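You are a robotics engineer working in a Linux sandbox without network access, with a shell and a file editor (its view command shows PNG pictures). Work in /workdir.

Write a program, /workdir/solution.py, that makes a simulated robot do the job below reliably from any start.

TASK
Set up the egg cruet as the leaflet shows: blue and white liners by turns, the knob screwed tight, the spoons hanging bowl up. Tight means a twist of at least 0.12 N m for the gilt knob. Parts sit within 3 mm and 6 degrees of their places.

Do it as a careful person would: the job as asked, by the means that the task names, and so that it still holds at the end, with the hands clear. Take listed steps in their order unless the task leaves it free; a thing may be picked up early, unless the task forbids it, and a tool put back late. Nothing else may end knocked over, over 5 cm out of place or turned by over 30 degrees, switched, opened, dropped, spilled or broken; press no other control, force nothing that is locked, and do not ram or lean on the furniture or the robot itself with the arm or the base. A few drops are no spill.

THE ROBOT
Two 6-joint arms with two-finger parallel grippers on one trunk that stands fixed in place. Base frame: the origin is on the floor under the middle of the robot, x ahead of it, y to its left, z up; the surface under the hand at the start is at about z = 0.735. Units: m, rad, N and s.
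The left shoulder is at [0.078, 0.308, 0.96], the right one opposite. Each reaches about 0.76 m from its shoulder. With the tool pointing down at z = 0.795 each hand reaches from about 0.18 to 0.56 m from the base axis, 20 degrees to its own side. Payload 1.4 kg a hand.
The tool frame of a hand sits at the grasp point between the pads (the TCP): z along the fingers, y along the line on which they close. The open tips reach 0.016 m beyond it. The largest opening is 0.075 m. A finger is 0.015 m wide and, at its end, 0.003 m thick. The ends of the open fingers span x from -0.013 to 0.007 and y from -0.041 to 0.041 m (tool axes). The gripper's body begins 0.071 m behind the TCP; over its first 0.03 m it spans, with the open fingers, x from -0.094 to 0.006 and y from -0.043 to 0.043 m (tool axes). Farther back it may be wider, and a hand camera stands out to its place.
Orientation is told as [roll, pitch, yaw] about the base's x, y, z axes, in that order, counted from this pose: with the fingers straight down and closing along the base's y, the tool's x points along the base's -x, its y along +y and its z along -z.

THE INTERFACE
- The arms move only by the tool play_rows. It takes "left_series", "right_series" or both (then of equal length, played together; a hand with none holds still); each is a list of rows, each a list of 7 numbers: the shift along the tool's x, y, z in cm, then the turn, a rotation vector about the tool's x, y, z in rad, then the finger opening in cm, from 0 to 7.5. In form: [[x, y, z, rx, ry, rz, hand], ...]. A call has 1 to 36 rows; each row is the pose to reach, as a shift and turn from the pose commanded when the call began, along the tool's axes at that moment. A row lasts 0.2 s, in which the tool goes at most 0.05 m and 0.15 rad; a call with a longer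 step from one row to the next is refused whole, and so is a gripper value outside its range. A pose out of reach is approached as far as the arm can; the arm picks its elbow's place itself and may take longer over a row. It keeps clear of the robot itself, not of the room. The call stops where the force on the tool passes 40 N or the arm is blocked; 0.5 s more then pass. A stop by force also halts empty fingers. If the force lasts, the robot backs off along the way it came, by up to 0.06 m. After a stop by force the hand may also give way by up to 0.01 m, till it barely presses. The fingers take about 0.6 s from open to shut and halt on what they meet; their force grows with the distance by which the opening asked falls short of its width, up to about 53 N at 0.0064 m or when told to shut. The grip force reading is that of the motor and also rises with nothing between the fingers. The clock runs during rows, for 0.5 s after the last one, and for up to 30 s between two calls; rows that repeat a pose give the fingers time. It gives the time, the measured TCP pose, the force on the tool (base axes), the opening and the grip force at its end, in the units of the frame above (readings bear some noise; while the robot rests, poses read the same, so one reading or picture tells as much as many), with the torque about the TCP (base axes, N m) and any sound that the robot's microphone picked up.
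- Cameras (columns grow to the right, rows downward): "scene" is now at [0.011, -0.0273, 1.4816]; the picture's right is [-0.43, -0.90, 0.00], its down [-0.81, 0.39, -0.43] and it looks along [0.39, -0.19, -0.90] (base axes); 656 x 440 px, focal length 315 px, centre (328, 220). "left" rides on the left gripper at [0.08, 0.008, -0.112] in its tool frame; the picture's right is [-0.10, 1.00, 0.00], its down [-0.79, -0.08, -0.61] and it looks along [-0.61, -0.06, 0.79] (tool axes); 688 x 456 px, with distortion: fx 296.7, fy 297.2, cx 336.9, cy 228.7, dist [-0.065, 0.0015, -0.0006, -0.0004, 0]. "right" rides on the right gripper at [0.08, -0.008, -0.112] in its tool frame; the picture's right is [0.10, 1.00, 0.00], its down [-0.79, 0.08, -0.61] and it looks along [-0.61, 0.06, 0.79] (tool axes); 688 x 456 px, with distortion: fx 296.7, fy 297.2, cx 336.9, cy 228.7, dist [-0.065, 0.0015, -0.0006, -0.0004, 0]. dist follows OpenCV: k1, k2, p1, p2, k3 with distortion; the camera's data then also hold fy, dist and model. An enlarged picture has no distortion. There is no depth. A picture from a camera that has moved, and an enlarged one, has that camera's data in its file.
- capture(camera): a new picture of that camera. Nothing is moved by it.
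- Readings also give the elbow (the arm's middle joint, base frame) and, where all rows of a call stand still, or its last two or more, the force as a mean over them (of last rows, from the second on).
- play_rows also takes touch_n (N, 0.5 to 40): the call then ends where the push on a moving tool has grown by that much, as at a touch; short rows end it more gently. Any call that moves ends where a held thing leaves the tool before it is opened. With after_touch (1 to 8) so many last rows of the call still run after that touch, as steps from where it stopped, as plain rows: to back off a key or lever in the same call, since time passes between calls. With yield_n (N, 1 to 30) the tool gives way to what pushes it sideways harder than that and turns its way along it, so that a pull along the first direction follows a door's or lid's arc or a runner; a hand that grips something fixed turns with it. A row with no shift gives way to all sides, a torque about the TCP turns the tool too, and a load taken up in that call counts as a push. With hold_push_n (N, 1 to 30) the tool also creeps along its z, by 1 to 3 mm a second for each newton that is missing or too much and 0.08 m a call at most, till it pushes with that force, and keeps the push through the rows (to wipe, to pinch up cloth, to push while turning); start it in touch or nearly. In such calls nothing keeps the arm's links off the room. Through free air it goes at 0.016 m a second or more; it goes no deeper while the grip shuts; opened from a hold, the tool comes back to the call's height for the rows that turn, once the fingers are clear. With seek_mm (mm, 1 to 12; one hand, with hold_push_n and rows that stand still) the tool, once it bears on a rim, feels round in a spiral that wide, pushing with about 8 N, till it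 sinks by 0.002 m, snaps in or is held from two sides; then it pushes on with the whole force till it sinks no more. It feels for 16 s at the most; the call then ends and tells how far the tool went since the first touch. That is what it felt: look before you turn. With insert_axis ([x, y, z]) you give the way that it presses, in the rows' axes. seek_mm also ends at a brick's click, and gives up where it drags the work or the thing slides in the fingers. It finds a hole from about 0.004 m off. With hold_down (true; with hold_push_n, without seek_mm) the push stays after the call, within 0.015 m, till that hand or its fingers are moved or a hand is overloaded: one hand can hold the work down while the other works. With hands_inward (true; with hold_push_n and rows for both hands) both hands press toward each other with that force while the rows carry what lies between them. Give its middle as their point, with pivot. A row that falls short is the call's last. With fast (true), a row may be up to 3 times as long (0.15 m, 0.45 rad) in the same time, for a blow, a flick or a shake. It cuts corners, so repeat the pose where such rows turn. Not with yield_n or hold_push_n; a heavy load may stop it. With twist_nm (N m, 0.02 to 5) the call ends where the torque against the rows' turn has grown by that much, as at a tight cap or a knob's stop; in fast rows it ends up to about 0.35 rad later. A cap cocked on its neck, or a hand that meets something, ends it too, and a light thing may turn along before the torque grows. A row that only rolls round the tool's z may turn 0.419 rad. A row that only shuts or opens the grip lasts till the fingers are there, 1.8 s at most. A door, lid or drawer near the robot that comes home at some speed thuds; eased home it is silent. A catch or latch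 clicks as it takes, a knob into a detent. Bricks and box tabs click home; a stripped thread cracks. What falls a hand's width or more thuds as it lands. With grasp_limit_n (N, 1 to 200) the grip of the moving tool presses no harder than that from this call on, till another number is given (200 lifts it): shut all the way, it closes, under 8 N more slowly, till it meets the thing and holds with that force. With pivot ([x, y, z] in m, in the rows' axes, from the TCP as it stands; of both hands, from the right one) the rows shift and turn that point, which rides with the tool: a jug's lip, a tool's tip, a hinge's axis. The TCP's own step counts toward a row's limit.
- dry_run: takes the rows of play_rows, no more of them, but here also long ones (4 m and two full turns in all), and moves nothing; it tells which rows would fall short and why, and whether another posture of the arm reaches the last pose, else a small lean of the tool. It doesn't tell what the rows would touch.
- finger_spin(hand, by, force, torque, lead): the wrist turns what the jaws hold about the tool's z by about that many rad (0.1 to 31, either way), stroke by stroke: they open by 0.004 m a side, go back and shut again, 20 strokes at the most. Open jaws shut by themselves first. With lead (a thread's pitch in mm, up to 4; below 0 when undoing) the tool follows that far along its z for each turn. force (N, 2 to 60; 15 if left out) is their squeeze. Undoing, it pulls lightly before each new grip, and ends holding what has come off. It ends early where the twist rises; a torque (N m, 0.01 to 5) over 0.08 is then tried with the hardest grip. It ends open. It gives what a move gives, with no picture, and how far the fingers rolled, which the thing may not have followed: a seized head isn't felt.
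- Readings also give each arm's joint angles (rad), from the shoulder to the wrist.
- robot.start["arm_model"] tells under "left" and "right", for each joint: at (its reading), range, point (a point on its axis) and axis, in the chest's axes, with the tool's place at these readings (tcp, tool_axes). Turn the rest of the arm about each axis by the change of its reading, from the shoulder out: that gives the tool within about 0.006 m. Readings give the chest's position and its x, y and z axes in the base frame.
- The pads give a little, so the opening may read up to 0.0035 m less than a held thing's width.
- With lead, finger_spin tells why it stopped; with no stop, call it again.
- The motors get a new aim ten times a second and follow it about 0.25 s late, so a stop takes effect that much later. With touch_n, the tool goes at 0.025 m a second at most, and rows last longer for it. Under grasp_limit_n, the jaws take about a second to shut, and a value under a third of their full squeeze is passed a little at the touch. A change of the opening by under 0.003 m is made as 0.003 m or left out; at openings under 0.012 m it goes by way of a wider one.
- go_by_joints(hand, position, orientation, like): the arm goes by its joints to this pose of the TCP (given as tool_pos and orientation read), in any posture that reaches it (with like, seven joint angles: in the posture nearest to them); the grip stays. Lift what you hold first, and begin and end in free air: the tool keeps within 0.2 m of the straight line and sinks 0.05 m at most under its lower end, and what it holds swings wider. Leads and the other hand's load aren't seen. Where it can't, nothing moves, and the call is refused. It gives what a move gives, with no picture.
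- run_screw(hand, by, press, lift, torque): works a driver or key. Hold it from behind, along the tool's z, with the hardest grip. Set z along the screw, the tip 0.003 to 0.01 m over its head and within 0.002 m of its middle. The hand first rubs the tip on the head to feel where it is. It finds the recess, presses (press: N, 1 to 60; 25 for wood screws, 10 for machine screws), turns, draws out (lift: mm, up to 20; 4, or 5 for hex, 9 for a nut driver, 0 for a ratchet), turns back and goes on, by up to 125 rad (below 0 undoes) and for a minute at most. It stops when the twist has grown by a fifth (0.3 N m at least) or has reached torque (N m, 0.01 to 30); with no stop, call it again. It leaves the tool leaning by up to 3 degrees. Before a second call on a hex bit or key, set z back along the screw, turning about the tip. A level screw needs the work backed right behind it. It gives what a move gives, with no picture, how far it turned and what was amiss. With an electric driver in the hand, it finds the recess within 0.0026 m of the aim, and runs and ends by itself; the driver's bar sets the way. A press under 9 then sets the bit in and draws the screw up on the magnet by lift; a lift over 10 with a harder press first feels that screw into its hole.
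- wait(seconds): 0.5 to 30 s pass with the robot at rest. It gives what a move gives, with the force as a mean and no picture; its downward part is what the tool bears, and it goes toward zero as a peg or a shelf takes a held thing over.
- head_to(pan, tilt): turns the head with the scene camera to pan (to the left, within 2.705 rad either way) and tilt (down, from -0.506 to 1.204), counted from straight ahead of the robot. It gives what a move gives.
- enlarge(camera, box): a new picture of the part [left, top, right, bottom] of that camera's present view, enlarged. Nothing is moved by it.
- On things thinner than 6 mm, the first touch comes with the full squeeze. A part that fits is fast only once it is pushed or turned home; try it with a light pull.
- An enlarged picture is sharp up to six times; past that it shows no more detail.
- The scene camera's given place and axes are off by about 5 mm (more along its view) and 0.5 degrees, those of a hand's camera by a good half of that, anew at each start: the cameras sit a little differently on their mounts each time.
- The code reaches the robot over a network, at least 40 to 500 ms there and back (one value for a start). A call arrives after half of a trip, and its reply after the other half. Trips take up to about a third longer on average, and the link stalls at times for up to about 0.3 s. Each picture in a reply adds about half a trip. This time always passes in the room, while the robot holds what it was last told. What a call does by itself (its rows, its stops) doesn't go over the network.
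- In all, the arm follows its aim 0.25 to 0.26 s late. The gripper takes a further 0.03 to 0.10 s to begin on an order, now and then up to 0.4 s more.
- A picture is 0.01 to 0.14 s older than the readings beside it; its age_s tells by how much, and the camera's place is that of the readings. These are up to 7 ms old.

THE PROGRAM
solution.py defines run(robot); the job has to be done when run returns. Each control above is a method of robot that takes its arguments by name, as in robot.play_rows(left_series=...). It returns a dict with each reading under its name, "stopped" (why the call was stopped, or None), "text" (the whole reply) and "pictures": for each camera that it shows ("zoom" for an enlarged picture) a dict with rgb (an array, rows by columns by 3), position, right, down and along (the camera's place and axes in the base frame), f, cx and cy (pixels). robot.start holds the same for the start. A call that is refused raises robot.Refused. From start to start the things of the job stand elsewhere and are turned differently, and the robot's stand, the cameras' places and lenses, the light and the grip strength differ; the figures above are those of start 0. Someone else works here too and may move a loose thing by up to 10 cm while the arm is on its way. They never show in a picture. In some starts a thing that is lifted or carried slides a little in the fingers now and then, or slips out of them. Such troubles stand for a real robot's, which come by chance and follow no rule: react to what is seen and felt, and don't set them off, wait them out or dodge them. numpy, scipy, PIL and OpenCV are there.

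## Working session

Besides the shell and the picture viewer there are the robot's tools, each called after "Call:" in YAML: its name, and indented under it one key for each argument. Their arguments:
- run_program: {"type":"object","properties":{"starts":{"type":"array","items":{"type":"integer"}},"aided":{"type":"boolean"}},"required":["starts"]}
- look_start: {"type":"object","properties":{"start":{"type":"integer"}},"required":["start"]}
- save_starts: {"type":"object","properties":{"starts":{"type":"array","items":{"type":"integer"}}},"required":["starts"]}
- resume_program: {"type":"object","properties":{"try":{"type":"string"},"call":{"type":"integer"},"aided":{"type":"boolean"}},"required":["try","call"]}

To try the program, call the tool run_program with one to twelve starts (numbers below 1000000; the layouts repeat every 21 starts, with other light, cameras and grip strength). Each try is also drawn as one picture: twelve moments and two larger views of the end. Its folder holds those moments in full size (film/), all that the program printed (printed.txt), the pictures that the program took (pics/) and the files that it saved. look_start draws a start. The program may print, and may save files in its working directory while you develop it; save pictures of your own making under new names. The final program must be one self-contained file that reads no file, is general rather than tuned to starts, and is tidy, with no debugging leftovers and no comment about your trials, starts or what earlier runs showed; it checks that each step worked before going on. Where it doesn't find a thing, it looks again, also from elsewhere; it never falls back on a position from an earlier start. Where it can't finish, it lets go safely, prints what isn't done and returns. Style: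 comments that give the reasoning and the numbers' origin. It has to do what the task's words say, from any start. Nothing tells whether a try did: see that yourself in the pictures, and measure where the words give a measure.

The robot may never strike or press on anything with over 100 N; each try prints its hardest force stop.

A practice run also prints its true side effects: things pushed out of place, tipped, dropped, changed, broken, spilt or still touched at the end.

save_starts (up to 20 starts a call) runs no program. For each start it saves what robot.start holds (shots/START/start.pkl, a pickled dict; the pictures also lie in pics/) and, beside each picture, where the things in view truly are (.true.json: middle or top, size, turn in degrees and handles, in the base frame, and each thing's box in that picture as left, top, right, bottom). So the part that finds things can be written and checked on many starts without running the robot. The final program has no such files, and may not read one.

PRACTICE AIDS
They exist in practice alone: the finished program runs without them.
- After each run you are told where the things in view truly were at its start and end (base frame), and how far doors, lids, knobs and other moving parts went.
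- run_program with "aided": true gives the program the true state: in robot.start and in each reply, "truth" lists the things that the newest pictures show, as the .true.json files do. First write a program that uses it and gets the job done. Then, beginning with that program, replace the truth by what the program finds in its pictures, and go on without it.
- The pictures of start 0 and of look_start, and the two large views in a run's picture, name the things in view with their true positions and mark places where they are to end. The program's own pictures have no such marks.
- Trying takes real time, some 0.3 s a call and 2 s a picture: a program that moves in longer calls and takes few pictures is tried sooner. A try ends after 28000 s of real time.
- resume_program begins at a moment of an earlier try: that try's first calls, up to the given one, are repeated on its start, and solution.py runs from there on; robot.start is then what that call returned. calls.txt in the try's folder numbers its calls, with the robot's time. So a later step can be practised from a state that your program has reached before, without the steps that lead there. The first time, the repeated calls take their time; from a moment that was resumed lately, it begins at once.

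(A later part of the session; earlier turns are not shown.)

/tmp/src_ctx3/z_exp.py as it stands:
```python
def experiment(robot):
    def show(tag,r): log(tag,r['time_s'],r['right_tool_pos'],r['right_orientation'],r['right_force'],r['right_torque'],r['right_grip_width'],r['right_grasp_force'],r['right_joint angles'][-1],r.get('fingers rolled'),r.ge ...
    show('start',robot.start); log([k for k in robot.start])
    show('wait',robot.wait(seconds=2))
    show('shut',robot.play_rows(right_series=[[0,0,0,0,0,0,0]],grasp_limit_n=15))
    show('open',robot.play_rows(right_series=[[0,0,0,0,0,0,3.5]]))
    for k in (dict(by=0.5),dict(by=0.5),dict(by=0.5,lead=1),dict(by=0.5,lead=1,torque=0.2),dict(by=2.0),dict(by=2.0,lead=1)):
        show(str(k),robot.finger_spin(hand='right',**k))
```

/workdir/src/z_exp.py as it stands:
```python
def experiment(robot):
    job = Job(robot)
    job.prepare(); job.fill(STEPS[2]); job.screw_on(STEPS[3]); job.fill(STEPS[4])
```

View /workdir/pics/r.png

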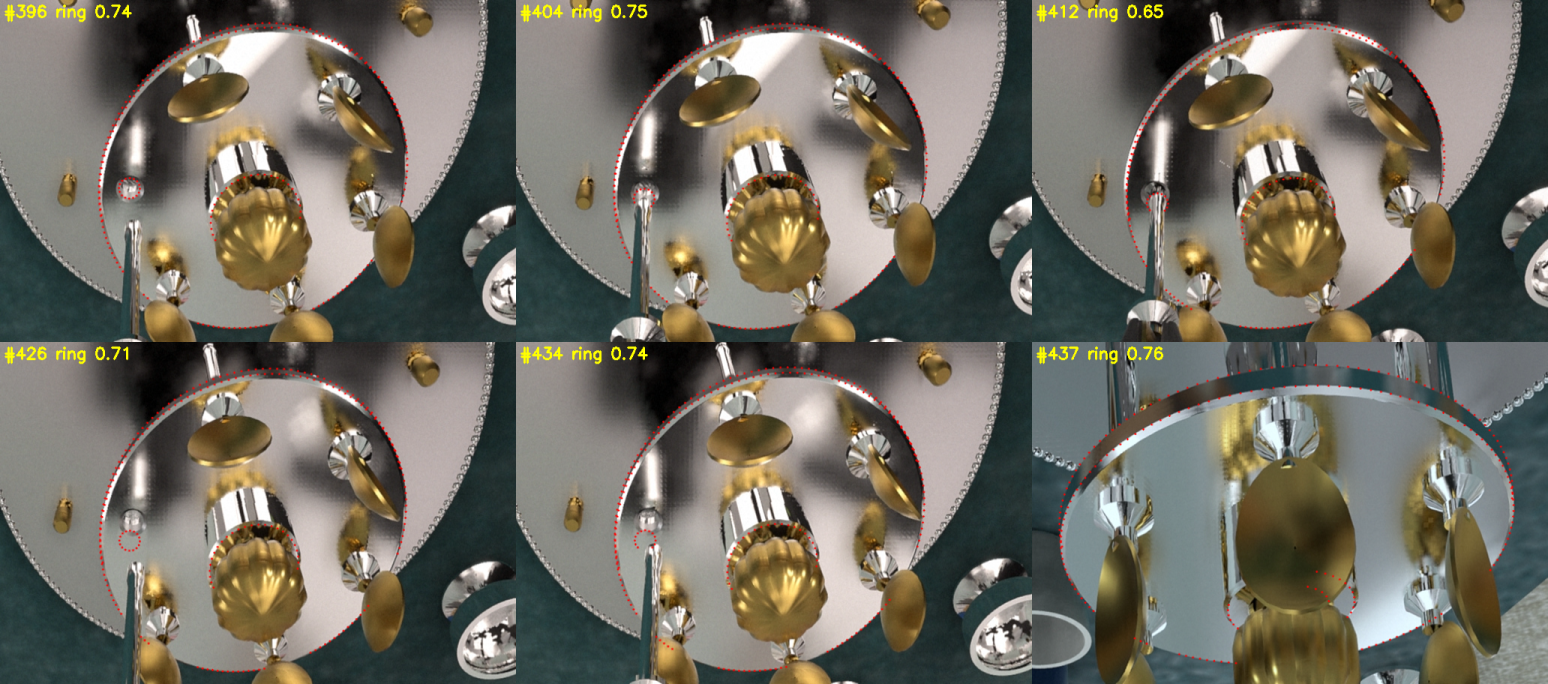

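```bash
cd /workdir && awk '{n=substr($0,2,3)+0} n>=279 && n<=312' runs/024_start4/log.txt | grep -v "#\|play -\|play [0-9]" | sed -E 's/^\[ *([0-9]+) +[0-9]+\] +/\1 /; s/ +/ /g' | cut -c1-420; echo; awk '{n=substr($0,2,3)+0} n>=392 && n<=468' runs/024_start4/log.txt | grep -v "#\|play -\|play [0-9]" | sed -E 's/^\[ *([0-9]+) +[0-9]+\] +/\1 /; s/ +/ /g' | cut -c1-300 | head -40
```

```text
279 stand [ 422.3 -205.2 765. ] t0.0 y-0
279 SURVEY missing {} new 
279 TAKE spoon right cost 1.86 [553.4 -96. 748.8] t0.4 y-0 turn 75 pitch 30 -> [ 462.3 -205.1 783. ] t0.0 y-180 seat
280 travel r err [-1.8 0.2 -1.5] [0. 0.4 0.1] F [2.3, 0.3, 0.2] w 36.4 
282 sink r err [ 1.8 -1.2 1.4] [-0.2 -0.1 0.3] F [-3.3, -1.5, -0.3] w 36.4 
283 sink r err [-0. -0.2 -1.6] [-0.1 0.1 -0.2] F [3.3, 0.6, 0.0] w 36.4 
283 LEFT -1.6
284 jaws w 4.4 f 24.5 F [-0.1, -0.1, -0.4]
285 rise r err [-0.8 -1.6 -0.9] [-0.1 -0. -0. ] F [0.5, 0.7, 0.1] w 4.4 
286 travel r err [ 0.3 -1.8 -0.3] [-0.2 0.3 -0.2] F [2.8, 0.5, 1.9] w 4.4 
288 TEXT play_rows ['left hand out of reach, approached as far as the arm can: row 15 (row 15: the arm would meet the other arm; short by 0.032 m and 0.052 rad)']
288 travel l err [47.5 39.7 22.4] [2.7 1.8 5. ] F [-0.6, 2.0, -1.2] w 75.1 
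288 HELPER across 0.78 far 0.33
293 HELD [-0.5 0.8 -1. ] [-0.9 0.3 -0.6] firm 0.78
294 sink r err [ 1. -0.6 1.7] [-0.1 -0.2 0. ] F [1.7, 0.4, 0.2] w 4.4 
299 HELD [-0.1 0.2 0.1] [ 0.4 0.1 -0.2] firm 0.75
300 sink r err [-0.1 -0.6 -1.8] [ 0.1 -0.1 -0.1] F [2.3, 1.1, 0.7] w 4.4 
300 LINED [-0. -0.3 76.2] [ 0.1 -0.1 -0.1] target [-1.5 -0.6 0.2] [ 0.1 0.4 -0.4]
301 TEXT play_rows ['right hand out of reach, approached as far as the arm can: row 2 (row 2: the arm would meet the other arm; short by 0.004 m and 0.0 rad)']
301 sink r err [-0.1 -0.6 14.2] [ 0.1 -0.1 -0.1] F [1.3, -0.1, -0.7] w 4.4 
301 LEFT 14.2
301 NOTE missed
302 rise r err [-1.3 -2.5 19.5] [-0. -0.5 0.1] F [-2.2, -0.3, -0.4] w 4.4 
307 HELD [-0.1 -0.2 -0.1] [-0.2 0.1 -1.3] firm 0.82
308 TEXT play_rows ['right hand out of reach, approached as far as the arm can: row 9 (row 9: the arm would meet the other arm; short by 0.003 m and 0.0 rad)']
308 sink r err [ 0.4 -0.6 4.1] [ 0.3 0.2 -0.1] F [1.3, -0.4, 0.2] w 4.4 

392 stand [ 422.3 -205.2 765. ] t0.0 y-0
392 SURVEY missing {} new 
392 TAKE spoon left cost 2.09 [555.2 154. 748.9] t0.4 y-0 turn -75 pitch 45 -> [ 382.7 -210.7 783. ] t0.0 y8 seat
393 travel l err [16.7 65.9 22.5] [2.7 2.4 4.6] F [5.8, 0.7, 0.6] w 36.0 
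395 sink l err [2.8 1.2 2.3] [-0.1 -0.5 0.2] F [5.5, 0.6, 0.7] w 36.0 
396 sink l err [-1.6 0.8 -0.7] [-0.1 -0.1 0.2] F [-1.0, 0.8, 1.2] w 36.0 
396 LEFT -0.7
397 jaws w 4.4 f 25.8 F [-6.2, -0.2, -0.2]
398 rise l err [17.1 65.1 30.2] [2.9 1.3 4.8] F [-3.0, -0.9, -1.0] w 4.4 
399 TEXT play_rows ['left hand out of reach, approached as far as the arm can: row 7 (row 7: joint 4 at its end (1 is at the shoulder); short by 0.019 m and 0.035 rad)']
399 travel l err [189.6 370.8 55.8] [ 7.7 2.8 -28.9] F [-5.8, 0.6, -3.1] w 4.4 
400 travel r err [-29.6 -1.9 -18.6] [-0.7 6.8 -0.6] F [-1.3, -1.3, -0.4] w 74.8 
400 HELPER across 0.90 far 0.32
403 NOTE Trying again: the right hand can't make out the stand.
404 TEXT play_rows ['left hand out of reach, approached as far as the arm can: row 1 (row 1: joint 4 at its end (1 is at the shoulder); short by 0.005 m and 0.0 rad)']
405 TEXT play_rows ['left hand out of reach, approached as far as the arm can: row 1 (row 1: joint 4 at its end (1 is at the shoulder); short by 0.007 m and 0.0 rad)']
406 sink l err [-9. 0.5 1.3] [-0.2 -1.3 -0.3] F [1.0, -0.5, -0.6] w 4.4 
406 rise l err [ 9.3 -0.5 -7. ] [-0.1 -0.9 -0.2] F [1.0, -0.5, -0.6] w 4.4 
407 travel l err [-4.3 4. 15. ] [ 0.8 3.7 -0.4] F [0.1, -1.3, -1.2] w 4.4 
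408 jaws w 74.8 f 0.1 F [1.5, 1.8, 1.3]
410 sink r err [ 2.7 -1.6 -4.2] [-0.4 0.3 -0.2] F [-4.5, -3.8, -2.7] w 74.8 
410 rise r err [-27.3 -1.9 -17.2] [-0.5 6.6 -0.7] F [-4.5, -3.8, -2.7] w 74.8 
411 travel r err [-43.9 0.3 29.6] [-0.2 6.4 -0. ] F [0.0, -0.3, 0.3] w 74.8 
415 stand [ 422.3 -205.2 765. ] t0.0 y-0
415 SURVEY missing {} new 
417 travel l err [ -7.1 3.1 -10.6] [1. 3.7 0.1] F [4.6, -9.7, 2.5] w 4.4 
418 travel r err [-45.9 -1. 3.5] [ 0.1 7. -0. ] F [1.8, -1.6, 1.6] w 74.8 
418 HELPER across 0.91 far 0.32
423 HELD [ 15.3 -12.5 0.7] [-7.6 -9. 0.1] firm 0.58
424 sink l err [ -8.9 14.8 -10.2] [-0.2 -0.1 0.1] F [1.3, -5.1, 1.7] w 4.4 
429 HELD [-0.3 -0. -0.6] [ 0.2 0.2 -0.7] firm 0.74
430 sink l err [-7. 11.2 -5.3] [-0. -0.1 -0.2] F [0.6, -0.3, 0.1] w 4.4 
431 sink l err [-6.2 10.8 -4.3] [-0.2 -0.2 -0.3] F [-4.7, 7.4, -1.9] w 4.4 
432 sink l err [-5.5 10.6 -3.5] [-0.4 -0.1 0.1] F [-2.7, 4.2, 1.5] w 4.4 
432 LINED [-5.3 9.9 72.5] [-0.4 -0.1 0.1] target [ 1.3 5.7 -0.6] [0. 0.2 0.1]
433 sink l err [-3.1 6.5 9.8] [-1. -1. 0.2] F [1.6, -2.2, 4.9] w 4.4 
433 LEFT 9.8
433 NOTE missed
435 sink l err [-3.1 5.5 -0.1] [-0.6 -0.1 -0.1] F [2.1, -2.7, -0.2] w 4.4 
435 rise l err [-5.8 5.3 -9.1] [0.6 3.6 0.1] F [2.1, -2.7, -0.2] w 4.4 
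```

```bash
cd /workdir; ls; wc -l src/*.py; cat mk.sh
```

```text
__pycache__
ba.pkl
ba.py
ba2.py
ba3.py
base.py
brief.py
dev.py
dims.py
ed.py
fake.py
feas.py
fr.py
gm.py
grid.py
ids.py
kcal.py
kin.py
kmap.py
lag.pkl
mk.sh
mont.py
pics
prof.py
rec.pkl
rec.py
runs
seg.sh
sh.py
shots
shots.pkl
solution.py
src
start0
t1.py
t10.py
t11.py
t12.py
t13.py
t14.py
t15.py
t16.py
t17.py
t18.py
t2.py
t3.py
t4.py
t5.py
t6.py
t7.py
t8.py
t9.py
tab.py
vis.py
z_exp_screw.py
   172 src/a_core.py
   244 src/b_shapes.py
   260 src/c_vision.py
   323 src/d_survey.py
   234 src/e_arm.py
   207 src/f_plan.py
   455 src/g_job.py
   102 src/z_dev.py
     3 src/z_exp.py
  2000 total
#!/bin/bash
cd /workdir; cat src/[a-x]_*.py > solution.py
[ "$1" = final ] || cat src/z_dev.py >> solution.py
[ "$1" = exp ] && cat src/z_exp.py >> solution.py
python -m py_compile solution.py; wc -l solution.py
```

```bash
cd /workdir; cat src/a_core.py src/b_shapes.py
```

```text
from collections import Counter, namedtuple
from contextlib import suppress
from functools import cache, cached_property
from itertools import product

import cv2
import numpy as np
from scipy.optimize import least_squares, linear_sum_assignment
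from scipy.spatial import ConvexHull, cKDTree
from scipy.spatial.transform import Rotation

MM = 1e-3
DEG = np.pi / 180
UP = np.array([0.0, 0.0, 1.0])
FINGERS_DOWN = np.diag([-1.0, 1.0, -1.0])  # the tool's axes at orientation [0, 0, 0]


class Trouble(Exception):
    """A step did not work out; the text says what was seen or felt."""


class NotFound(Trouble):
    """A part that is needed has not been seen anywhere."""


# ---------------------------------------------------------------- poses (4 x 4 matrices)

def pose(position=(0, 0, 0), rotation=np.eye(3)):
    T = np.eye(4)
    T[:3, :3], T[:3, 3] = rotation, position
    return T


def turn(rotvec):
    return Rotation.from_rotvec(np.array(rotvec, float)).as_matrix()


def rotvec(R):
    return Rotation.from_matrix(np.array(R)).as_rotvec()


def inv(T):
    return np.linalg.inv(T)


def carry(T, points):
    """The points of a frame, told in the frame that T is told in."""
    return np.asarray(points) @ T[:3, :3].T + T[:3, 3]


def shifted(T, shift):
    return pose(T[:3, 3] + shift, T[:3, :3])


def nudged(T, change):
    """T after a shift change[:3] and a turn change[3:] about its own origin, in outer axes."""
    return pose(T[:3, 3] + change[:3], turn(change[3:]) @ T[:3, :3])


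def swung(T, point, rotvec_):
    """T turned about an axis through the point, in outer axes."""
    return pose(point, turn(rotvec_)) @ shifted(T, -point)


def difference(A, B):
    """The change by which nudged(B, change) is A."""
    return np.r_[A[:3, 3] - B[:3, 3], rotvec(A[:3, :3] @ B[:3, :3].T)]


def tilt_of(T):
    return float(np.arccos(np.clip(T[2, 2], -1, 1)))


def yaw_of(T):
    return float(np.arctan2(T[1, 0], T[0, 0]))


def wrap(angle, period=2 * np.pi):
    return (angle + period / 2) % period - period / 2


def leaning(yaw, pitch):
    """Tool axes that close level, face along yaw and point that way by pitch."""
    return turn(yaw * UP) @ turn([0, -pitch, 0]) @ FINGERS_DOWN


def aligned(T, like):
    """T turned about its own axis to the turn that `like` has."""
    return T @ spun(yaw_of(inv(T) @ like))[0]


def polar(radius, angle, z=0.0):
    return np.stack(np.broadcast_arrays(radius * np.cos(angle), radius * np.sin(angle), z), -1)


def flat(vector):
    return np.linalg.norm(np.asarray(vector)[..., :2], axis=-1)


def unit(vector):
    return vector / np.linalg.norm(vector, axis=-1, keepdims=True)


def spun(angles):
    """Poses turned about z by each of the angles."""
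    T = np.tile(np.eye(4), (np.size(angles), 1, 1))
    T[:, :3, :3] = turn(np.outer(angles, UP))
    return T


def angle_about(axis, u, v):
    """The turn about the axis that brings u into line with v."""
    return np.arctan2(np.cross(u, v) @ axis, np.sum(u * v, -1) - (u @ axis) * (v @ axis))


# ---------------------------------------------------------------- the arm's kinematics

class Chain:
    """One arm as robot.start["arm_model"] gives it; works on many postures at once. The joints are
    a swivel, three parallel hinges, a side hinge and a roll whose axis meets that of the last."""

    JOINTS = [0, 1, 3, 4, 5, 6]  # the third of the seven listed joints does not move

    def __init__(self, start, side, offsets=0.0, footing=np.eye(4)):
        model = start["arm_model"][side]
        chest = footing @ pose(start["chest position"], np.array(start["chest axes"]).T)
        self.zero = np.array(model["at"])[self.JOINTS] - offsets
        self.low, self.high = np.array(model["range"])[self.JOINTS].T
        self.points = carry(chest, np.array(model["point"])[self.JOINTS])
        axes = np.array(model["axis"])[self.JOINTS] @ chest[:3, :3].T
        self.axes = axes / np.linalg.norm(axes, axis=1, keepdims=True)
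        self.tool = chest @ pose(model["tcp"], turn(rotvec(np.array(model["tool_axes"]).T)))

    def forward(self, q):
        q = np.atleast_2d(q)
        T = np.tile(np.eye(4), (len(q), 1, 1))
        for axis, point, angle in zip(self.axes, self.points, (q - self.zero).T):
            joint = np.tile(np.eye(4), (len(q), 1, 1))
            joint[:, :3, :3] = turn(angle[:, None] * axis)
            joint[:, :3, 3] = point - joint[:, :3, :3] @ point
            T = T @ joint
        return T @ self.tool

    def inverse(self, goals):
        """The elbow-up posture for each goal, or the nearest one that the joints allow, and the
        reserve (m) to the end of reach or of a joint's range (below 0: the goal is missed)."""
        swivel, hinge, _, _, side, roll = self.axes
        base, shoulder, elbow, wrist, on_side, on_roll = self.points
        centre = on_roll + roll * ((on_side - on_roll) @ roll)
        motion = np.reshape(goals, (-1, 4, 4)) @ inv(self.tool)
        moved = motion[:, :3, :3] @ centre + motion[:, :3, 3]
        q0 = angle_about(swivel, np.cross(hinge, UP), moved - base)
        back = turn(-q0[:, None] * swivel)
        R, moved = back @ motion[:, :3, :3], (back @ (moved - base)[..., None])[..., 0] + base
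        # Only the side hinge can take the roll axis out of the plane of the three hinges.
        way = np.sign(np.cross(side, roll) @ hinge)
        q4 = way * (np.arcsin(np.clip(R @ roll @ hinge, -1, 1)) - np.arcsin(roll @ hinge))
        bent = turn(q4[:, None] * side)
        pitch = angle_about(hinge, bent @ roll, R @ roll)
        q5 = angle_about(roll, hinge @ R, hinge @ bent)
        span = moved - turn(pitch[:, None] * hinge) @ (centre - wrist) - shoulder
        upper, lower = (np.linalg.norm(np.cross(v, hinge)) for v in (elbow - shoulder, wrist - elbow))
        distance = np.linalg.norm(np.cross(span, hinge), axis=1)
        longest = upper + lower - 4 * MM  # the joints get too quick where the arm is straight
        cosine = (np.minimum(distance, longest) ** 2 - upper ** 2 - lower ** 2) / (2 * upper * lower)
        bend = np.arccos(np.clip(cosine, -1, 1)) - angle_about(hinge, elbow - shoulder, wrist - elbow)
        q1 = angle_about(hinge, elbow - shoulder + turn(bend[:, None] * hinge) @ (wrist - elbow), span)
        q = self.zero + np.c_[q0, q1, bend, pitch - q1 - bend, q4, q5]
        q = wrap(q - (self.low + self.high) / 2) + (self.low + self.high) / 2
        to_stop = np.minimum(q - self.low, self.high - q).min(1) - 0.02
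        reserve = np.minimum(longest - distance, 0.15 * to_stop)  # 0.15 m: about the hand's length
        return np.clip(q, self.low + 0.02, self.high - 0.02), reserve


# ---------------------------------------------------------------- solids that shapes are made of

PLAIN, GILT, DARK = range(3)  # an edge is any change of colour, the end of gilt or the end of black


def along(a, b, spacing):
    """The middles of equal stretches from a to b, none longer than spacing."""
    count = int(np.ceil(np.linalg.norm(b - a) / spacing))
    return a + (np.arange(count)[:, None] + 0.5) / count * (b - a)


class Lathe:
    """A turned solid. Its section is listed as (r, z) in mm, from the axis round the outside and
    back. Pictures show the circles of the corners `rims`, the sides of the faces `flanks`, and the
    corners `contours` where they are on the silhouette. Gilt solids show their whole silhouette."""

    CELL = 0.2 * MM

    def __init__(self, section, rims=(), flanks=(), contours=None, tint=PLAIN):
        self.section, self.tint = np.array(section, float) * MM, tint
        run = np.diff(self.section, axis=0)
        self.normals = run[:, ::-1] * [1, -1] / np.linalg.norm(run, axis=1, keepdims=True)
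        self.rims, self.flanks = rims, range(len(run)) if tint == GILT else flanks
        self.contours = contours or range(1, len(run) if tint == GILT else 0)
        self.low, self.high = self.section[:, 1].min(), self.section[:, 1].max()
        self.radius = self.section[:, 0].max()
        cells = np.round((self.section - [0, self.low]) / self.CELL).astype(np.int32)
        self.filled = cv2.fillPoly(np.zeros(cells.max(0)[::-1] + 2, np.uint8), [cells], 1)

    def surface(self, spacing):
        rings = np.vstack([along(a, b, spacing) for a, b in zip(self.section, self.section[1:])]
                          + [self.section])
        return np.vstack([polar(r, np.linspace(0, 2 * np.pi, int(7 * r / spacing) + 2), z)
                          for r, z in rings])

    def edges(self, eye, spacing):
        """Points on the edges seen from eye, the edges' directions and the outward normals."""
        bearing, found = np.arctan2(eye[1], eye[0]), [np.zeros((0, 9))]
        for i in (*self.rims, *self.contours):
            (r, z), faces = self.section[i], self.normals[[i - 1, i % len(self.normals)]]
            count = int(np.clip(2 * np.pi * r / spacing, 16, 160))
            angle = bearing + np.arange(count) * 2 * np.pi / count
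            if i in self.contours:  # on the silhouette one face is turned to the eye, one away
                front = [np.sum(polar(a, angle, b) * (eye - polar(r, angle, z)), 1) > 0
                         for a, b in faces]
                angle = angle[front[0] != front[1]]
            out = faces.sum(0) / np.linalg.norm(faces.sum(0))
            found.append(np.c_[polar(r, angle, z), polar(1, angle + np.pi / 2),
                               polar(out[0], angle, out[1])])
        for i in self.flanks:
            a, b = self.normals[i]
            r, z = along(*self.section[i:i + 2], spacing).T
            cosine = (a * r + b * (z - eye[2])) / (a * flat(eye) + 1e-12)  # where sight grazes
            r, z, cosine = (v[np.abs(cosine) < 0.97] for v in (r, z, cosine))
            for angle in (bearing + np.arccos(cosine), bearing - np.arccos(cosine)):
                found.append(np.c_[polar(r, angle, z), polar(-b, angle, a), polar(a, angle, b)])
        return np.split(np.vstack(found), 3, axis=1)

    def hides(self, points, eye):
        ray = eye - points
        with np.errstate(all="ignore"):  # the stretch of each ray inside the bounding cylinder
            ends = (np.array([[self.low], [self.high]]) - points[:, 2]) / ray[:, 2]
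            middle = -np.sum(points[:, :2] * ray[:, :2], 1) / flat(ray) ** 2
            half = np.sqrt(middle ** 2 + (self.radius ** 2 - flat(points) ** 2) / flat(ray) ** 2)
            first = np.maximum(np.maximum(ends.min(0), middle - half), 0)
            last = np.minimum(np.minimum(ends.max(0), middle + half), 1)
        hidden = first < last
        steps = np.linspace(first[hidden], last[hidden], 40, axis=1)[..., None]
        inside = points[hidden, None] + steps * ray[hidden, None]
        hidden[hidden] = self.filled[np.round((inside[..., 2] - self.low) / self.CELL).astype(int),
                                     np.round(flat(inside) / self.CELL).astype(int)].any(1)
        return hidden


class Block:
    """A convex solid round the given corners (mm). Pictures show the `lines`: (from, to, outward)."""

    def __init__(self, corners, lines=(), tint=PLAIN):
        self.corners, self.tint = np.array(corners, float) * MM, tint
        self.hull = ConvexHull(self.corners)
        self.lines = np.reshape(lines, (-1, 3, 3)) * [[MM], [MM], [1]]

    def surface(self, spacing):
        points = [self.corners]
        for a, b, c in self.corners[self.hull.simplices]:
            count = int(max(map(np.linalg.norm, (b - a, c - a, c - b))) / spacing) + 1
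            i, j = np.tril_indices(count + 1)
            points.append(a + (np.outer(i, b - a) + np.outer(j, c - b)) / count)
        return np.vstack(points)

    def edges(self, eye, spacing):
        found = [np.r_[point, b - a, out] for a, b, out in self.lines
                 for point in along(a, b, spacing)]
        return np.split(np.reshape(found, (-1, 9)), 3, axis=1)

    def hides(self, points, eye):
        normals, offsets = self.hull.equations[:, :3], self.hull.equations[:, 3]
        rise = (eye - points) @ normals.T + 1e-12
        crossing = -(points @ normals.T + offsets) / rise
        first = np.where(rise < 0, crossing, 0).max(1, initial=0)
        return first < np.where(rise > 0, crossing, 1).min(1, initial=1)


def box(xs, ys, zs):
    return [(x, y, z) for x in xs for y in ys for z in zs]


class Shape:
    """Solids, each with the (possibly stretching) transform that puts it in the shape's frame.
    grain: how far the true outline may stray from theirs."""

    def __init__(self, name, pieces, grain=0.4 * MM):
        self.name, self.grain = name, grain
        self.pieces = [p if isinstance(p, tuple) else (p, np.eye(4)) for p in pieces]

    @cached_property
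    def cloud(self):
        return self.surface(1.5 * MM)

    @cached_property
    def middle(self):
        return self.cloud.mean(0)

    def surface(self, spacing):
        points = np.vstack([carry(T, solid.surface(spacing)) for solid, T in self.pieces])
        return points[np.unique(np.round(points / (0.7 * spacing)), axis=0, return_index=True)[1]]

    def at(self, T):
        return [(solid, T @ place) for solid, place in self.pieces]


# ---------------------------------------------------------------- the things of the job
# All sizes are in mm, measured on pictures from several sides and rounded. Each thing's frame has
# its origin in the middle of its foot and z up its axis; the stand's origin is on top of its plate.

MAT, TABLE = -16 * MM, -24 * MM  # their heights, from the top of the plate
PEG_PLACES = [pose(polar(78 * MM, (30 + 60 * k) * DEG)) for k in range(6)]
HOLE_PLACES = list(spun(np.arange(6) * 60 * DEG) @ pose([-40 * MM, 0, 0]))  # x points inward

PLATE = Lathe([(0, -16), (110.5, -16), (110.5, -8), (104, 1.2), (101, 0), (0, 0)], rims=[3])
POST = Lathe([(0, 0), (20, 0), (19, 3), (7, 13), (10, 35), (7, 72), (13, 83), (13, 85), (7, 85),
              (7, 91), (3, 91), (3, 101), (0, 101)])
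PEG = Lathe([(0, 2), (3.5, 2), (3.5, 10.5), (2.5, 12), (0, 12)], contours=[2, 3], tint=GILT)
STAND = Shape("stand", [PLATE, POST] + [(PEG, place) for place in PEG_PLACES])

CUP = Shape("cup", [Lathe(
    [(0, 0), (18.2, 0), (18.2, 1.6), (10.5, 6), (7.5, 12), (7.5, 16.5), (13, 19), (18, 23),
     (21.6, 28), (21.6, 40.5), (22.6, 41.5), (22.6, 42.8), (19.4, 42.8), (19, 28), (0, 24)],
    rims=[2, 11, 12], flanks=[8])])
LINER = Lathe([(0, 0), (17.2, 1.3), (17.9, 20.6), (20, 24.8), (20.6, 34.8), (18.2, 34.8), (16, 4),
               (0, 3)], rims=[1, 4, 5], flanks=[1, 2, 3])
BLUE_LINER, WHITE_LINER = Shape("blue liner", [LINER]), Shape("white liner", [LINER])

DISC = Lathe([(0, 0), (50, 0.9), (49.8, 5), (14, 5), (14, 18.8), (8.4, 18.8), (8.4, 6), (0, 6)],
             rims=[1, 2, 4, 5])
HOLE = Lathe([(0, 4), (3.4, 4), (3.4, 5), (0, 5)], rims=[2])
RING = Shape("ring", [DISC] + [(HOLE, place) for place in HOLE_PLACES])

BORE = Lathe([(0, 0), (3.4, 0), (3.4, 0.5), (0, 0.5)], rims=[1])
DOME = [(11.4, 17.9), (13.1, 21.3), (13.1, 32.6), (10.8, 36.6), (6.1, 39.1), (0, 40.7)]
KNOB = Shape("knob", [BORE, Lathe([(0, 0), (7, 0), (7.6, 0.9), (7.6, 13.9), *DOME], tint=GILT)],
             grain=0.9 * MM)  # it is fluted
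# On the post the knob's stem stands before its own mirror image, so only the head has an outline.
KNOB_HEAD = Shape("knob", [Lathe([(0, 17.9), *DOME], tint=GILT)], KNOB.grain)

# The tip mirrors whatever lies behind it, so the outline is that of the stem and the collar.
HANDLE = Lathe([(0, 0), (2.4, 3.6), (2.4, 7.6), (2.15, 12), (2.15, 72), (6.25, 72), (6.25, 74),
                (2.55, 77.2), (2.55, 80.6), (0, 80.6)], rims=[6, 7], flanks=[1, 2, 3], contours=[5])
BOWL = Lathe([(0, 0), (3.9, 0.5), (7.2, 1.6), (9.4, 2.8), (11, 3.9), (11, 4.5), (0, 4.5)], tint=GILT)
SPOON = Shape("spoon", [HANDLE, (BOWL, pose(np.array([2.2, 0, 95.3]) * MM,  # a dish drawn out long
                                            [[0, 0, -1], [0, 1, 0], [1.43, 0, 0]]))])


def border(corners):
    """The sides of a flat face as lines of a Block."""
    corners = np.array(corners, float)
    return [(a, b, a + b - 2 * corners.mean(0)) for a, b in zip(corners, np.roll(corners, 1, 0))]


SLOT_PLACES = [pose([0, (k - 2.5) * 50 * MM, 0]) for k in range(6)]
RACK = Shape("rack", [Block(
    box((-14, 14), (-139, 139), (0, 46)),
    border([(-14, -139, 46), (-14, 139, 46), (14, 139, 46), (14, -139, 46)])
    + [((-14, -139, 0), (-14, 139, 0), (-1, 0, 0))])]
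    + [(HOLE, shifted(place, 41 * MM * UP)) for place in SLOT_PLACES])
FULL_RACK = Shape("rack", RACK.pieces + [piece for slot in SLOT_PLACES for piece in SPOON.at(slot)])
LEAFLET = Shape("leaflet", [(Block(
    box((0, 3), (-214, 214), (0, 303)),
    border([(0, -214, 0), (0, 214, 0), (0, 214, 303), (0, -214, 303)])),
    pose(rotation=turn([0, 40 * DEG, 0])))])

# The leaflet's steps, in its order. A seat is a pose on the stand and the depth over which the part
# slides onto it. The knob's seat is where its thread starts.
Seat = namedtuple("Seat", "shape place entry")
STEPS = [
    [Seat(CUP, place, 12 * MM) for place in PEG_PLACES],
    [Seat((BLUE_LINER, WHITE_LINER)[k % 2], shifted(place, 24 * MM * UP), 19 * MM)
     for k, place in enumerate(PEG_PLACES)],
    [Seat(RING, pose(85 * MM * UP), 16 * MM)],
    [Seat(KNOB, pose(97 * MM * UP), 5 * MM)],
    [Seat(SPOON, shifted(place, 18 * MM * UP), 72 * MM) for place in HOLE_PLACES],
]
SEATS = sum(STEPS, [])
KIT = Counter(seat.shape for seat in SEATS)


# ---------------------------------------------------------------- the hand, in its tool frame

def finger(way):
    """One finger (way: 1 or -1 along y) with the jaws shut; its lines are the outline that the
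    hand's camera sees round the tip."""
    corners = [(x, way * y, z) for z, back, thick in ((16, -5, 3), (0, -17, 5), (-12, -26, 7))
               for x in (back, 7) for y in (0, thick)]
    lines = [((3.6, 0, 14.9), (-5.5, 0, 14.4), (0, -1, 0)), ((-5.5, 0, 14.4), (-24.7, 0, -10), (0, -1, 0)),
             ((5, 0.3, 16.7), (5, 2.3, 16.7), (0, 0, 1)), ((7, 2.4, 13), (7, 6.2, -8), (0, 1, 0))]
    root = [(x, way * y, z) for z, back, thick in ((-12, -26, 7), (-58, -82, 30))
            for x in (back, 6) for y in (0, thick)]
    return Block(corners), Block(root), Block(box((0, 1), (0, 1), (-90, -91)), np.array(lines) * [1, way, 1], DARK)


FINGERS = {way: finger(way) for way in (1, -1)}
PALM = [Block(box((-94, 6), (-52, 52), (-100, -60))),
        (Lathe([(0, -260), (42, -260), (42, -190), (31, -170), (31, -100), (0, -100)]),
         pose([-44 * MM, 0, 0])),  # the gripper's motor and the wrist, round the roll axis
        Block(box((-15, 70), (-18, 18), (-138, -112))),  # the camera's bracket
        Block(box((62, 114), (-30, 30), (-146, -100)))]  # the camera, on either hand


@cache
def hand_shape(millimetres):
    """The hand with its jaws open by so many mm."""
    return Shape("hand", PALM + [(block, pose([0, way * millimetres * MM / 2, 0]))
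                                 for way in FINGERS for block in FINGERS[way][:2]])


def finger_lines(opening):
    return Shape("fingers", [(FINGERS[way][2], pose([0, way * opening / 2, 0])) for way in FINGERS])


# The robot's own deck and the foot of an arm, in the base frame.
DECK = Shape("deck", [Block(box((-100, 165), (-420, 420), (850, 860)))]
             + [(Lathe([(0, 860), (48, 860), (48, 1000), (0, 1000)]), pose([0.06, y, 0])) for y in (0.3, -0.3)])
```

```bash
cd /workdir; cat src/c_vision.py
```

```text
# ---------------------------------------------------------------- finding shapes in pictures

def camera_of(picture):
    axes = np.c_[picture["right"], picture["down"], picture["along"]]
    return pose(picture["position"], turn(rotvec(axes)))


class View:
    """A picture without distortion and the pose of its camera (x right, y down, z along)."""

    BINS = 16  # directions of an edge that the coarse search tells apart

    def __init__(self, picture, camera):
        self.camera, self.f = camera, picture["f"]
        self.centre = np.array([picture["cx"], picture["cy"]]) - 0.5
        self.size = np.array(picture["rgb"].shape[1::-1])
        rgb = cv2.GaussianBlur(picture["rgb"].astype(np.float32), (0, 0), 0.8)
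        r, g, b = cv2.split(rgb)
        # Gilt swallows blue, whatever it mirrors; so does wood, but that is redder.
        gilt = np.maximum(0.55 * (g - b - 0.7 * np.maximum(r - g, 0)) / (g + b + 20), -0.02)
        self.layers = np.dstack([rgb, cv2.GaussianBlur(gilt, (0, 0), 0.8)])
        self.maps = {}

    def pixels(self, points):
        seen = carry(inv(self.camera), points)
        return self.centre + self.f * seen[..., :2] / np.maximum(seen[..., 2:], 0.01)

    def pixels_per_metre(self, point):
        return self.f / max(carry(inv(self.camera), point)[2], 0.01)

    def on_level(self, pixels, z):
        """Where the pixels' rays meet the level z."""
        slopes = (np.atleast_2d(pixels) - self.centre) / self.f
        rays = np.c_[slopes, np.ones(len(slopes))] @ self.camera[:3, :3].T
        return self.camera[:3, 3] + rays * (z - self.camera[2, 3]) / rays[:, 2:]

    def colours(self, pixels):
        return cv2.remap(self.layers, np.float32(pixels), None, cv2.INTER_LINEAR,
                         borderMode=cv2.BORDER_REPLICATE)

    @staticmethod
    def strength(change, brightness, tint):
        """How clear an edge is, from the layers' change over two pixels outward. The factors
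        make a faint but sure edge of either kind come out near 0.1."""
        if tint == GILT:
            return -4.5 * change[..., 3]
        size = np.sqrt(np.einsum("...i,...i", change[..., :3], change[..., :3]) / 3)
        if tint == DARK:
            size = size * (change[..., :3].max(-1) > 0)
        return size / (brightness + 20)

    def edge_map(self, tint, slack):
        """For each direction and pixel: is there such an edge within `slack` pixels? Speckle and
        glitter have edges everywhere, so half of the neighbourhood's mean is taken off."""
        if (tint, slack) not in self.maps:
            dx, dy = (cv2.Sobel(self.layers, -1, *order, scale=0.25) for order in ((1, 0), (0, 1)))
            brightness = cv2.blur(self.layers[..., 1], (9, 9))
            count = self.BINS // 2 if tint == PLAIN else self.BINS
            raw = [self.strength(np.float32(np.cos(a)) * dx + np.float32(np.sin(a)) * dy,
                                 brightness, tint)
                   for a in np.arange(count) * 2 * np.pi / self.BINS]
            maps = []
            for k, across in enumerate(raw):
                clear = np.maximum(across - np.abs(raw[(k + self.BINS // 4) % count]), 0)
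                clear = cv2.dilate(clear / (clear + 0.1), np.ones((2 * slack + 1,) * 2))
                maps.append(clear - 0.5 * cv2.blur(clear, (8 * slack + 9,) * 2))
            self.maps[tint, slack] = np.array(maps)
        return self.maps[tint, slack]

    def nearest_edges(self, pixels, normals, tints, reach):
        """Searches `reach` pixels either way along each normal. Gives the distance to the best
        edge there, near ones being preferred, and its strength."""
        step = max(0.5, reach / 16)
        offsets = np.arange(-np.ceil(reach / step) - 1, np.ceil(reach / step) + 2) * step
        line, wide = pixels[:, None] + offsets[:, None] * normals[:, None], max(1, step)
        outer, inner = (self.colours(line + s * wide * normals[:, None]) for s in (1, -1))
        brightness = outer[..., :3].mean((1, 2))[:, None]
        edge = np.zeros(line.shape[:2])
        for tint in np.unique(tints):
            rows = tints == tint
            edge[rows] = self.strength((outer - inner)[rows], brightness[rows], tint)
        before, here, after = edge[:, :-2], edge[:, 1:-1], edge[:, 2:]
        peaks = np.where((here > before) & (here >= after), np.maximum(here, 0), 0)
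        best = np.argmax(peaks / (peaks + 0.2) * np.exp(-0.7 * (offsets[1:-1] / reach) ** 2), 1)
        before, here, after, peaks = (v[np.arange(len(best)), best]
                                      for v in (before, here, after, peaks))
        between = 0.5 * (before - after) / np.minimum(before - 2 * here + after, -1e-9)
        return offsets[1:-1][best] + step * np.clip(between, -0.5, 0.5), peaks

    def outline(self, shape, T, others=(), spacing=2.0 * MM):
        """The shape's edge points that are in sight (in its own frame), their outward normals in
        the picture, and their tints. `others` are (solid, pose) pairs that may hide them."""
        eye, found = self.camera[:3, 3], []
        for solid, place in shape.at(T):
            points, runs, outs = solid.edges(carry(inv(place), eye), spacing)
            outs = outs @ inv(place)[:3, :3]
            found.append(np.c_[carry(place, points), runs @ place[:3, :3].T,
                               outs / np.linalg.norm(outs, axis=1, keepdims=True),
                               np.full(len(points), solid.tint)])
        found = np.vstack(found)
        pixels = self.pixels(found[:, :3])
        found = found[np.all((pixels > 3) & (pixels < self.size - 4), axis=1)]
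        lifted = found[:, :3] + 0.7 * MM * found[:, 6:9]  # off the surface, or it would hide itself
        found = found[~self.covered(lifted, shape.at(T) + list(others))]
        points, runs, outs, tints = np.split(found, [3, 6, 9], axis=1)
        pixels = self.pixels(points)
        normals = (self.pixels(points + 1e-4 * runs) - pixels)[:, ::-1] * [1, -1]
        normals /= np.linalg.norm(normals, axis=1, keepdims=True) + 1e-12
        normals[np.sum(normals * (self.pixels(points + 1e-4 * outs) - pixels), 1) < 0] *= -1
        return carry(inv(T), points), normals, tints[:, 0].astype(int)

    def covered(self, points, others):
        """Which of the points are hidden by any of the (solid, pose) pairs."""
        hidden = np.zeros(len(points), bool)
        for solid, place in others:
            hidden |= solid.hides(carry(inv(place), points), carry(inv(place), self.camera[:3, 3]))
        return hidden

    def scan(self, shape, T, shifts, stride, others=()):
        """A coarse score for the shape at T moved by each of the shifts, which lie stride apart."""
        points, normals, tints = self.outline(shape, T, others, spacing=4 * MM)
        if len(points) < 8:
            return np.zeros(len(shifts))
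        chosen = np.unique(np.linspace(0, len(points) - 1, 120).astype(int))
        points, normals, tints = points[chosen], normals[chosen], tints[chosen]
        seen = (np.float32(carry(inv(self.camera) @ T, points)).T[:, None]
                + np.float32(shifts @ self.camera[:3, :3]).T[..., None])
        column, row = (np.clip(seen[i] / seen[2] * np.float32(self.f) + np.float32(self.centre[i])
                               + 0.5, 0, self.size[i] - 1).astype(np.int32) for i in (0, 1))
        bins = np.round(np.arctan2(*normals.T[::-1]) * self.BINS / (2 * np.pi)).astype(int)
        slack = 2 ** int(np.log2(max(0.6 * stride * self.pixels_per_metre(T[:3, 3]), 1)))
        total = 0
        for tint in np.unique(tints):
            maps, own = self.edge_map(tint, slack), tints == tint
            total = total + maps[bins[own] % len(maps), row[:, own], column[:, own]].sum(1)
        return total / len(points)


Match = namedtuple("Match", "pose score doubt")  # score: 0 to 1; doubt: the pose's covariance


def doubt(shift, tilt, axes=np.eye(3), lever=np.zeros(3)):
    """The covariance of a pose from its spreads along and about the given axes. The turns are
    about a point from which `lever` leads to the pose's origin."""
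    spread = np.kron(np.eye(2), axes) * np.r_[np.broadcast_to(shift, 3), np.broadcast_to(tilt, 3)]
    spread[:3] += np.cross(spread[3:].T, lever).T
    return spread @ spread.T


def fit(sights, shape, T, reach, expected, spread):
    """Moves the shape from T till its edges lie on those in the pictures. `sights` are pairs of a
    view and the solids that may hide the shape in it. The search starts `reach` (m) wide and
    narrows; what the pictures leave open is settled by the expected pose and its covariance."""
    prior, rounds = inv(spread), max(0, int(np.ceil(np.log(reach / shape.grain) / np.log(1.5))))
    for round_, reach in enumerate(reach / 1.5 ** np.minimum(np.arange(rounds + 2), rounds)):
        if round_ % 3 == 0:
            outlines = [view.outline(shape, T, others) for view, others in sights]
        slopes, gaps, weights, widths, scores = [], [], [], [], []
        for (view, _), (points, normals, tints) in zip(sights, outlines):
            if len(points) < 8:
                continue
            points = carry(T, points)
            pixels, seen = view.pixels(points), carry(inv(view.camera), points)
            width = max(1.5, reach * view.f / seen[:, 2].mean())
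            gap, strength = view.nearest_edges(pixels, normals, tints, width)
            push = np.c_[normals, -np.sum(normals * seen[:, :2], 1) / seen[:, 2]]
            push = (push * view.f / seen[:, 2:]) @ view.camera[:3, :3].T
            slopes.append(np.c_[push, np.cross(points - T[:3, 3], push)])
            gaps.append(gap)
            weights.append(strength ** 2 / (strength ** 2 + 0.06 ** 2))
            widths.append(np.full(len(gap), 0.4 * width))
            scores.append(weights[-1] * (np.abs(gap) < 0.7 * width))
        if not slopes:
            return Match(T, 0.0, spread)
        slope, gap, weight, width = map(np.concatenate, (slopes, gaps, weights, widths))
        change, off = np.zeros(6), difference(expected, T)
        for _ in range(3):  # neighbouring points err alike, so each counts as a quarter only
            trust = 0.25 * weight / (width ** 2 + (gap - slope @ change) ** 2)
            normal = slope.T @ (slope * trust[:, None]) + prior
            change = np.linalg.solve(normal, slope.T @ (trust * gap) + prior @ off)
        T = nudged(T, change)
    scores = np.concatenate(scores)  # a handful of points may match anything
    return Match(T, float(scores.sum() / max(len(scores), 30)), inv(normal))


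def peaks_of(places, scores, count, apart):
    """The indices of the best scores whose places are at least `apart` from each other."""
    chosen, scores = [], np.array(scores, float)
    while len(chosen) < count and scores.max() > 0:
        chosen.append(int(np.argmax(scores)))
        scores[np.linalg.norm(places - places[chosen[-1]], axis=1) < apart] = 0
    return chosen


def lattice(stride, *half_widths):
    axes = [np.arange(-int(half / stride), int(half / stride) + 1) * stride for half in half_widths]
    return np.stack(np.meshgrid(*axes), -1).reshape(-1, len(axes))


def locate(view, shape, guesses, window, spread, others=(), tries=3):
    """The best match of the shape near any of the guessed poses; window holds the half widths of
    the search along x, y and z."""
    stride = max(1.5 * MM, max(window) / 20)
    shifts = lattice(stride, *window)
    scores = np.array([view.scan(shape, T, shifts, stride, others) for T in guesses])
    best = Match(guesses[0], 0.0, spread)
    starts = [(row[k], shifted(T, shifts[k])) for T, row in zip(guesses, scores)
              for k in peaks_of(shifts, row, tries, 2.5 * stride)]
    for _, T in sorted(starts, key=lambda start: -start[0])[:tries]:
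        best = max(best, fit([(view, others)], shape, T, 1.5 * stride, T, spread),
                   key=lambda match: match.score)
    return best


def locate_part(view, shape, guesses, window, spread, others=(), tries=3):
    """As locate, with a second search for what a first one may miss: the turn of the ring's small
    holes, and the way that a lying knob points."""
    match = locate(view, shape, guesses, window, spread, others, tries)
    if shape is RING:
        guesses = match.pose @ spun(np.arange(-30, 30, 3) * DEG)
    elif shape is KNOB and tilt_of(match.pose) > 45 * DEG:
        head = carry(match.pose, 27 * MM * UP)
        guesses = [swung(match.pose, head, a * DEG * UP) for a in range(-20, 21, 4)]
    else:
        return match
    return max(match, locate(view, shape, guesses, [3 * MM] * 3, spread, others, tries),
               key=lambda option: option.score)


def fit_across(first, second, shape, T, spread):
    """One picture tells little of a thing's distance and of its lean along the line of sight. A second
    one from the side is searched for just these two. Then the thing is fitted to both."""
    middle = carry(T, shape.middle)
    ray = unit(middle - first[0].camera[:3, 3])
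    shifts = lattice(0.5 * MM, 20 * MM, 2 * MM) @ [ray, T[:3, 2]]
    leans = [swung(T, middle, a * DEG * unit(np.cross(ray, T[:3, 2]))) for a in range(-40, 41)]
    scores = np.array([second[0].scan(shape, lean, shifts, 0.5 * MM, second[1]) for lean in leans])
    i, j = np.unravel_index(np.argmax(scores), scores.shape)
    T = shifted(leans[i], shifts[j])
    return fit([first, second], shape, T, 0.8 * MM, T, spread)._replace(score=scores.max())


def mosaic(pictures):
    """Joins enlargements of one view. Their borders fade into each other and so make no edges."""
    f = min(p["f"] for p in pictures)
    corners = np.array([(np.array([[0, 0], p["rgb"].shape[1::-1]]) - [p["cx"], p["cy"]]) * f / p["f"]
                        for p in pictures])
    centre = -corners[:, 0].min(0)
    size = tuple(np.ceil(corners[:, 1].max(0) + centre).astype(int))
    total = 0
    for p, (corner, _) in zip(pictures, corners):
        rows, columns = (np.minimum(np.arange(n), np.arange(n)[::-1]) + 1e-2 for n in p["rgb"].shape[:2])
        weight = np.float32(np.outer(rows, columns))[..., None]
        scale = f / p["f"]
        place = np.c_[scale * np.eye(2), corner + centre + 0.5 * scale - 0.5]
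        total = total + cv2.warpAffine(np.dstack([p["rgb"] * weight, weight]), place, size)
    return dict(pictures[0], rgb=total[..., :3] / (total[..., 3:] + 1e-9), f=f,
                cx=centre[0], cy=centre[1])
```

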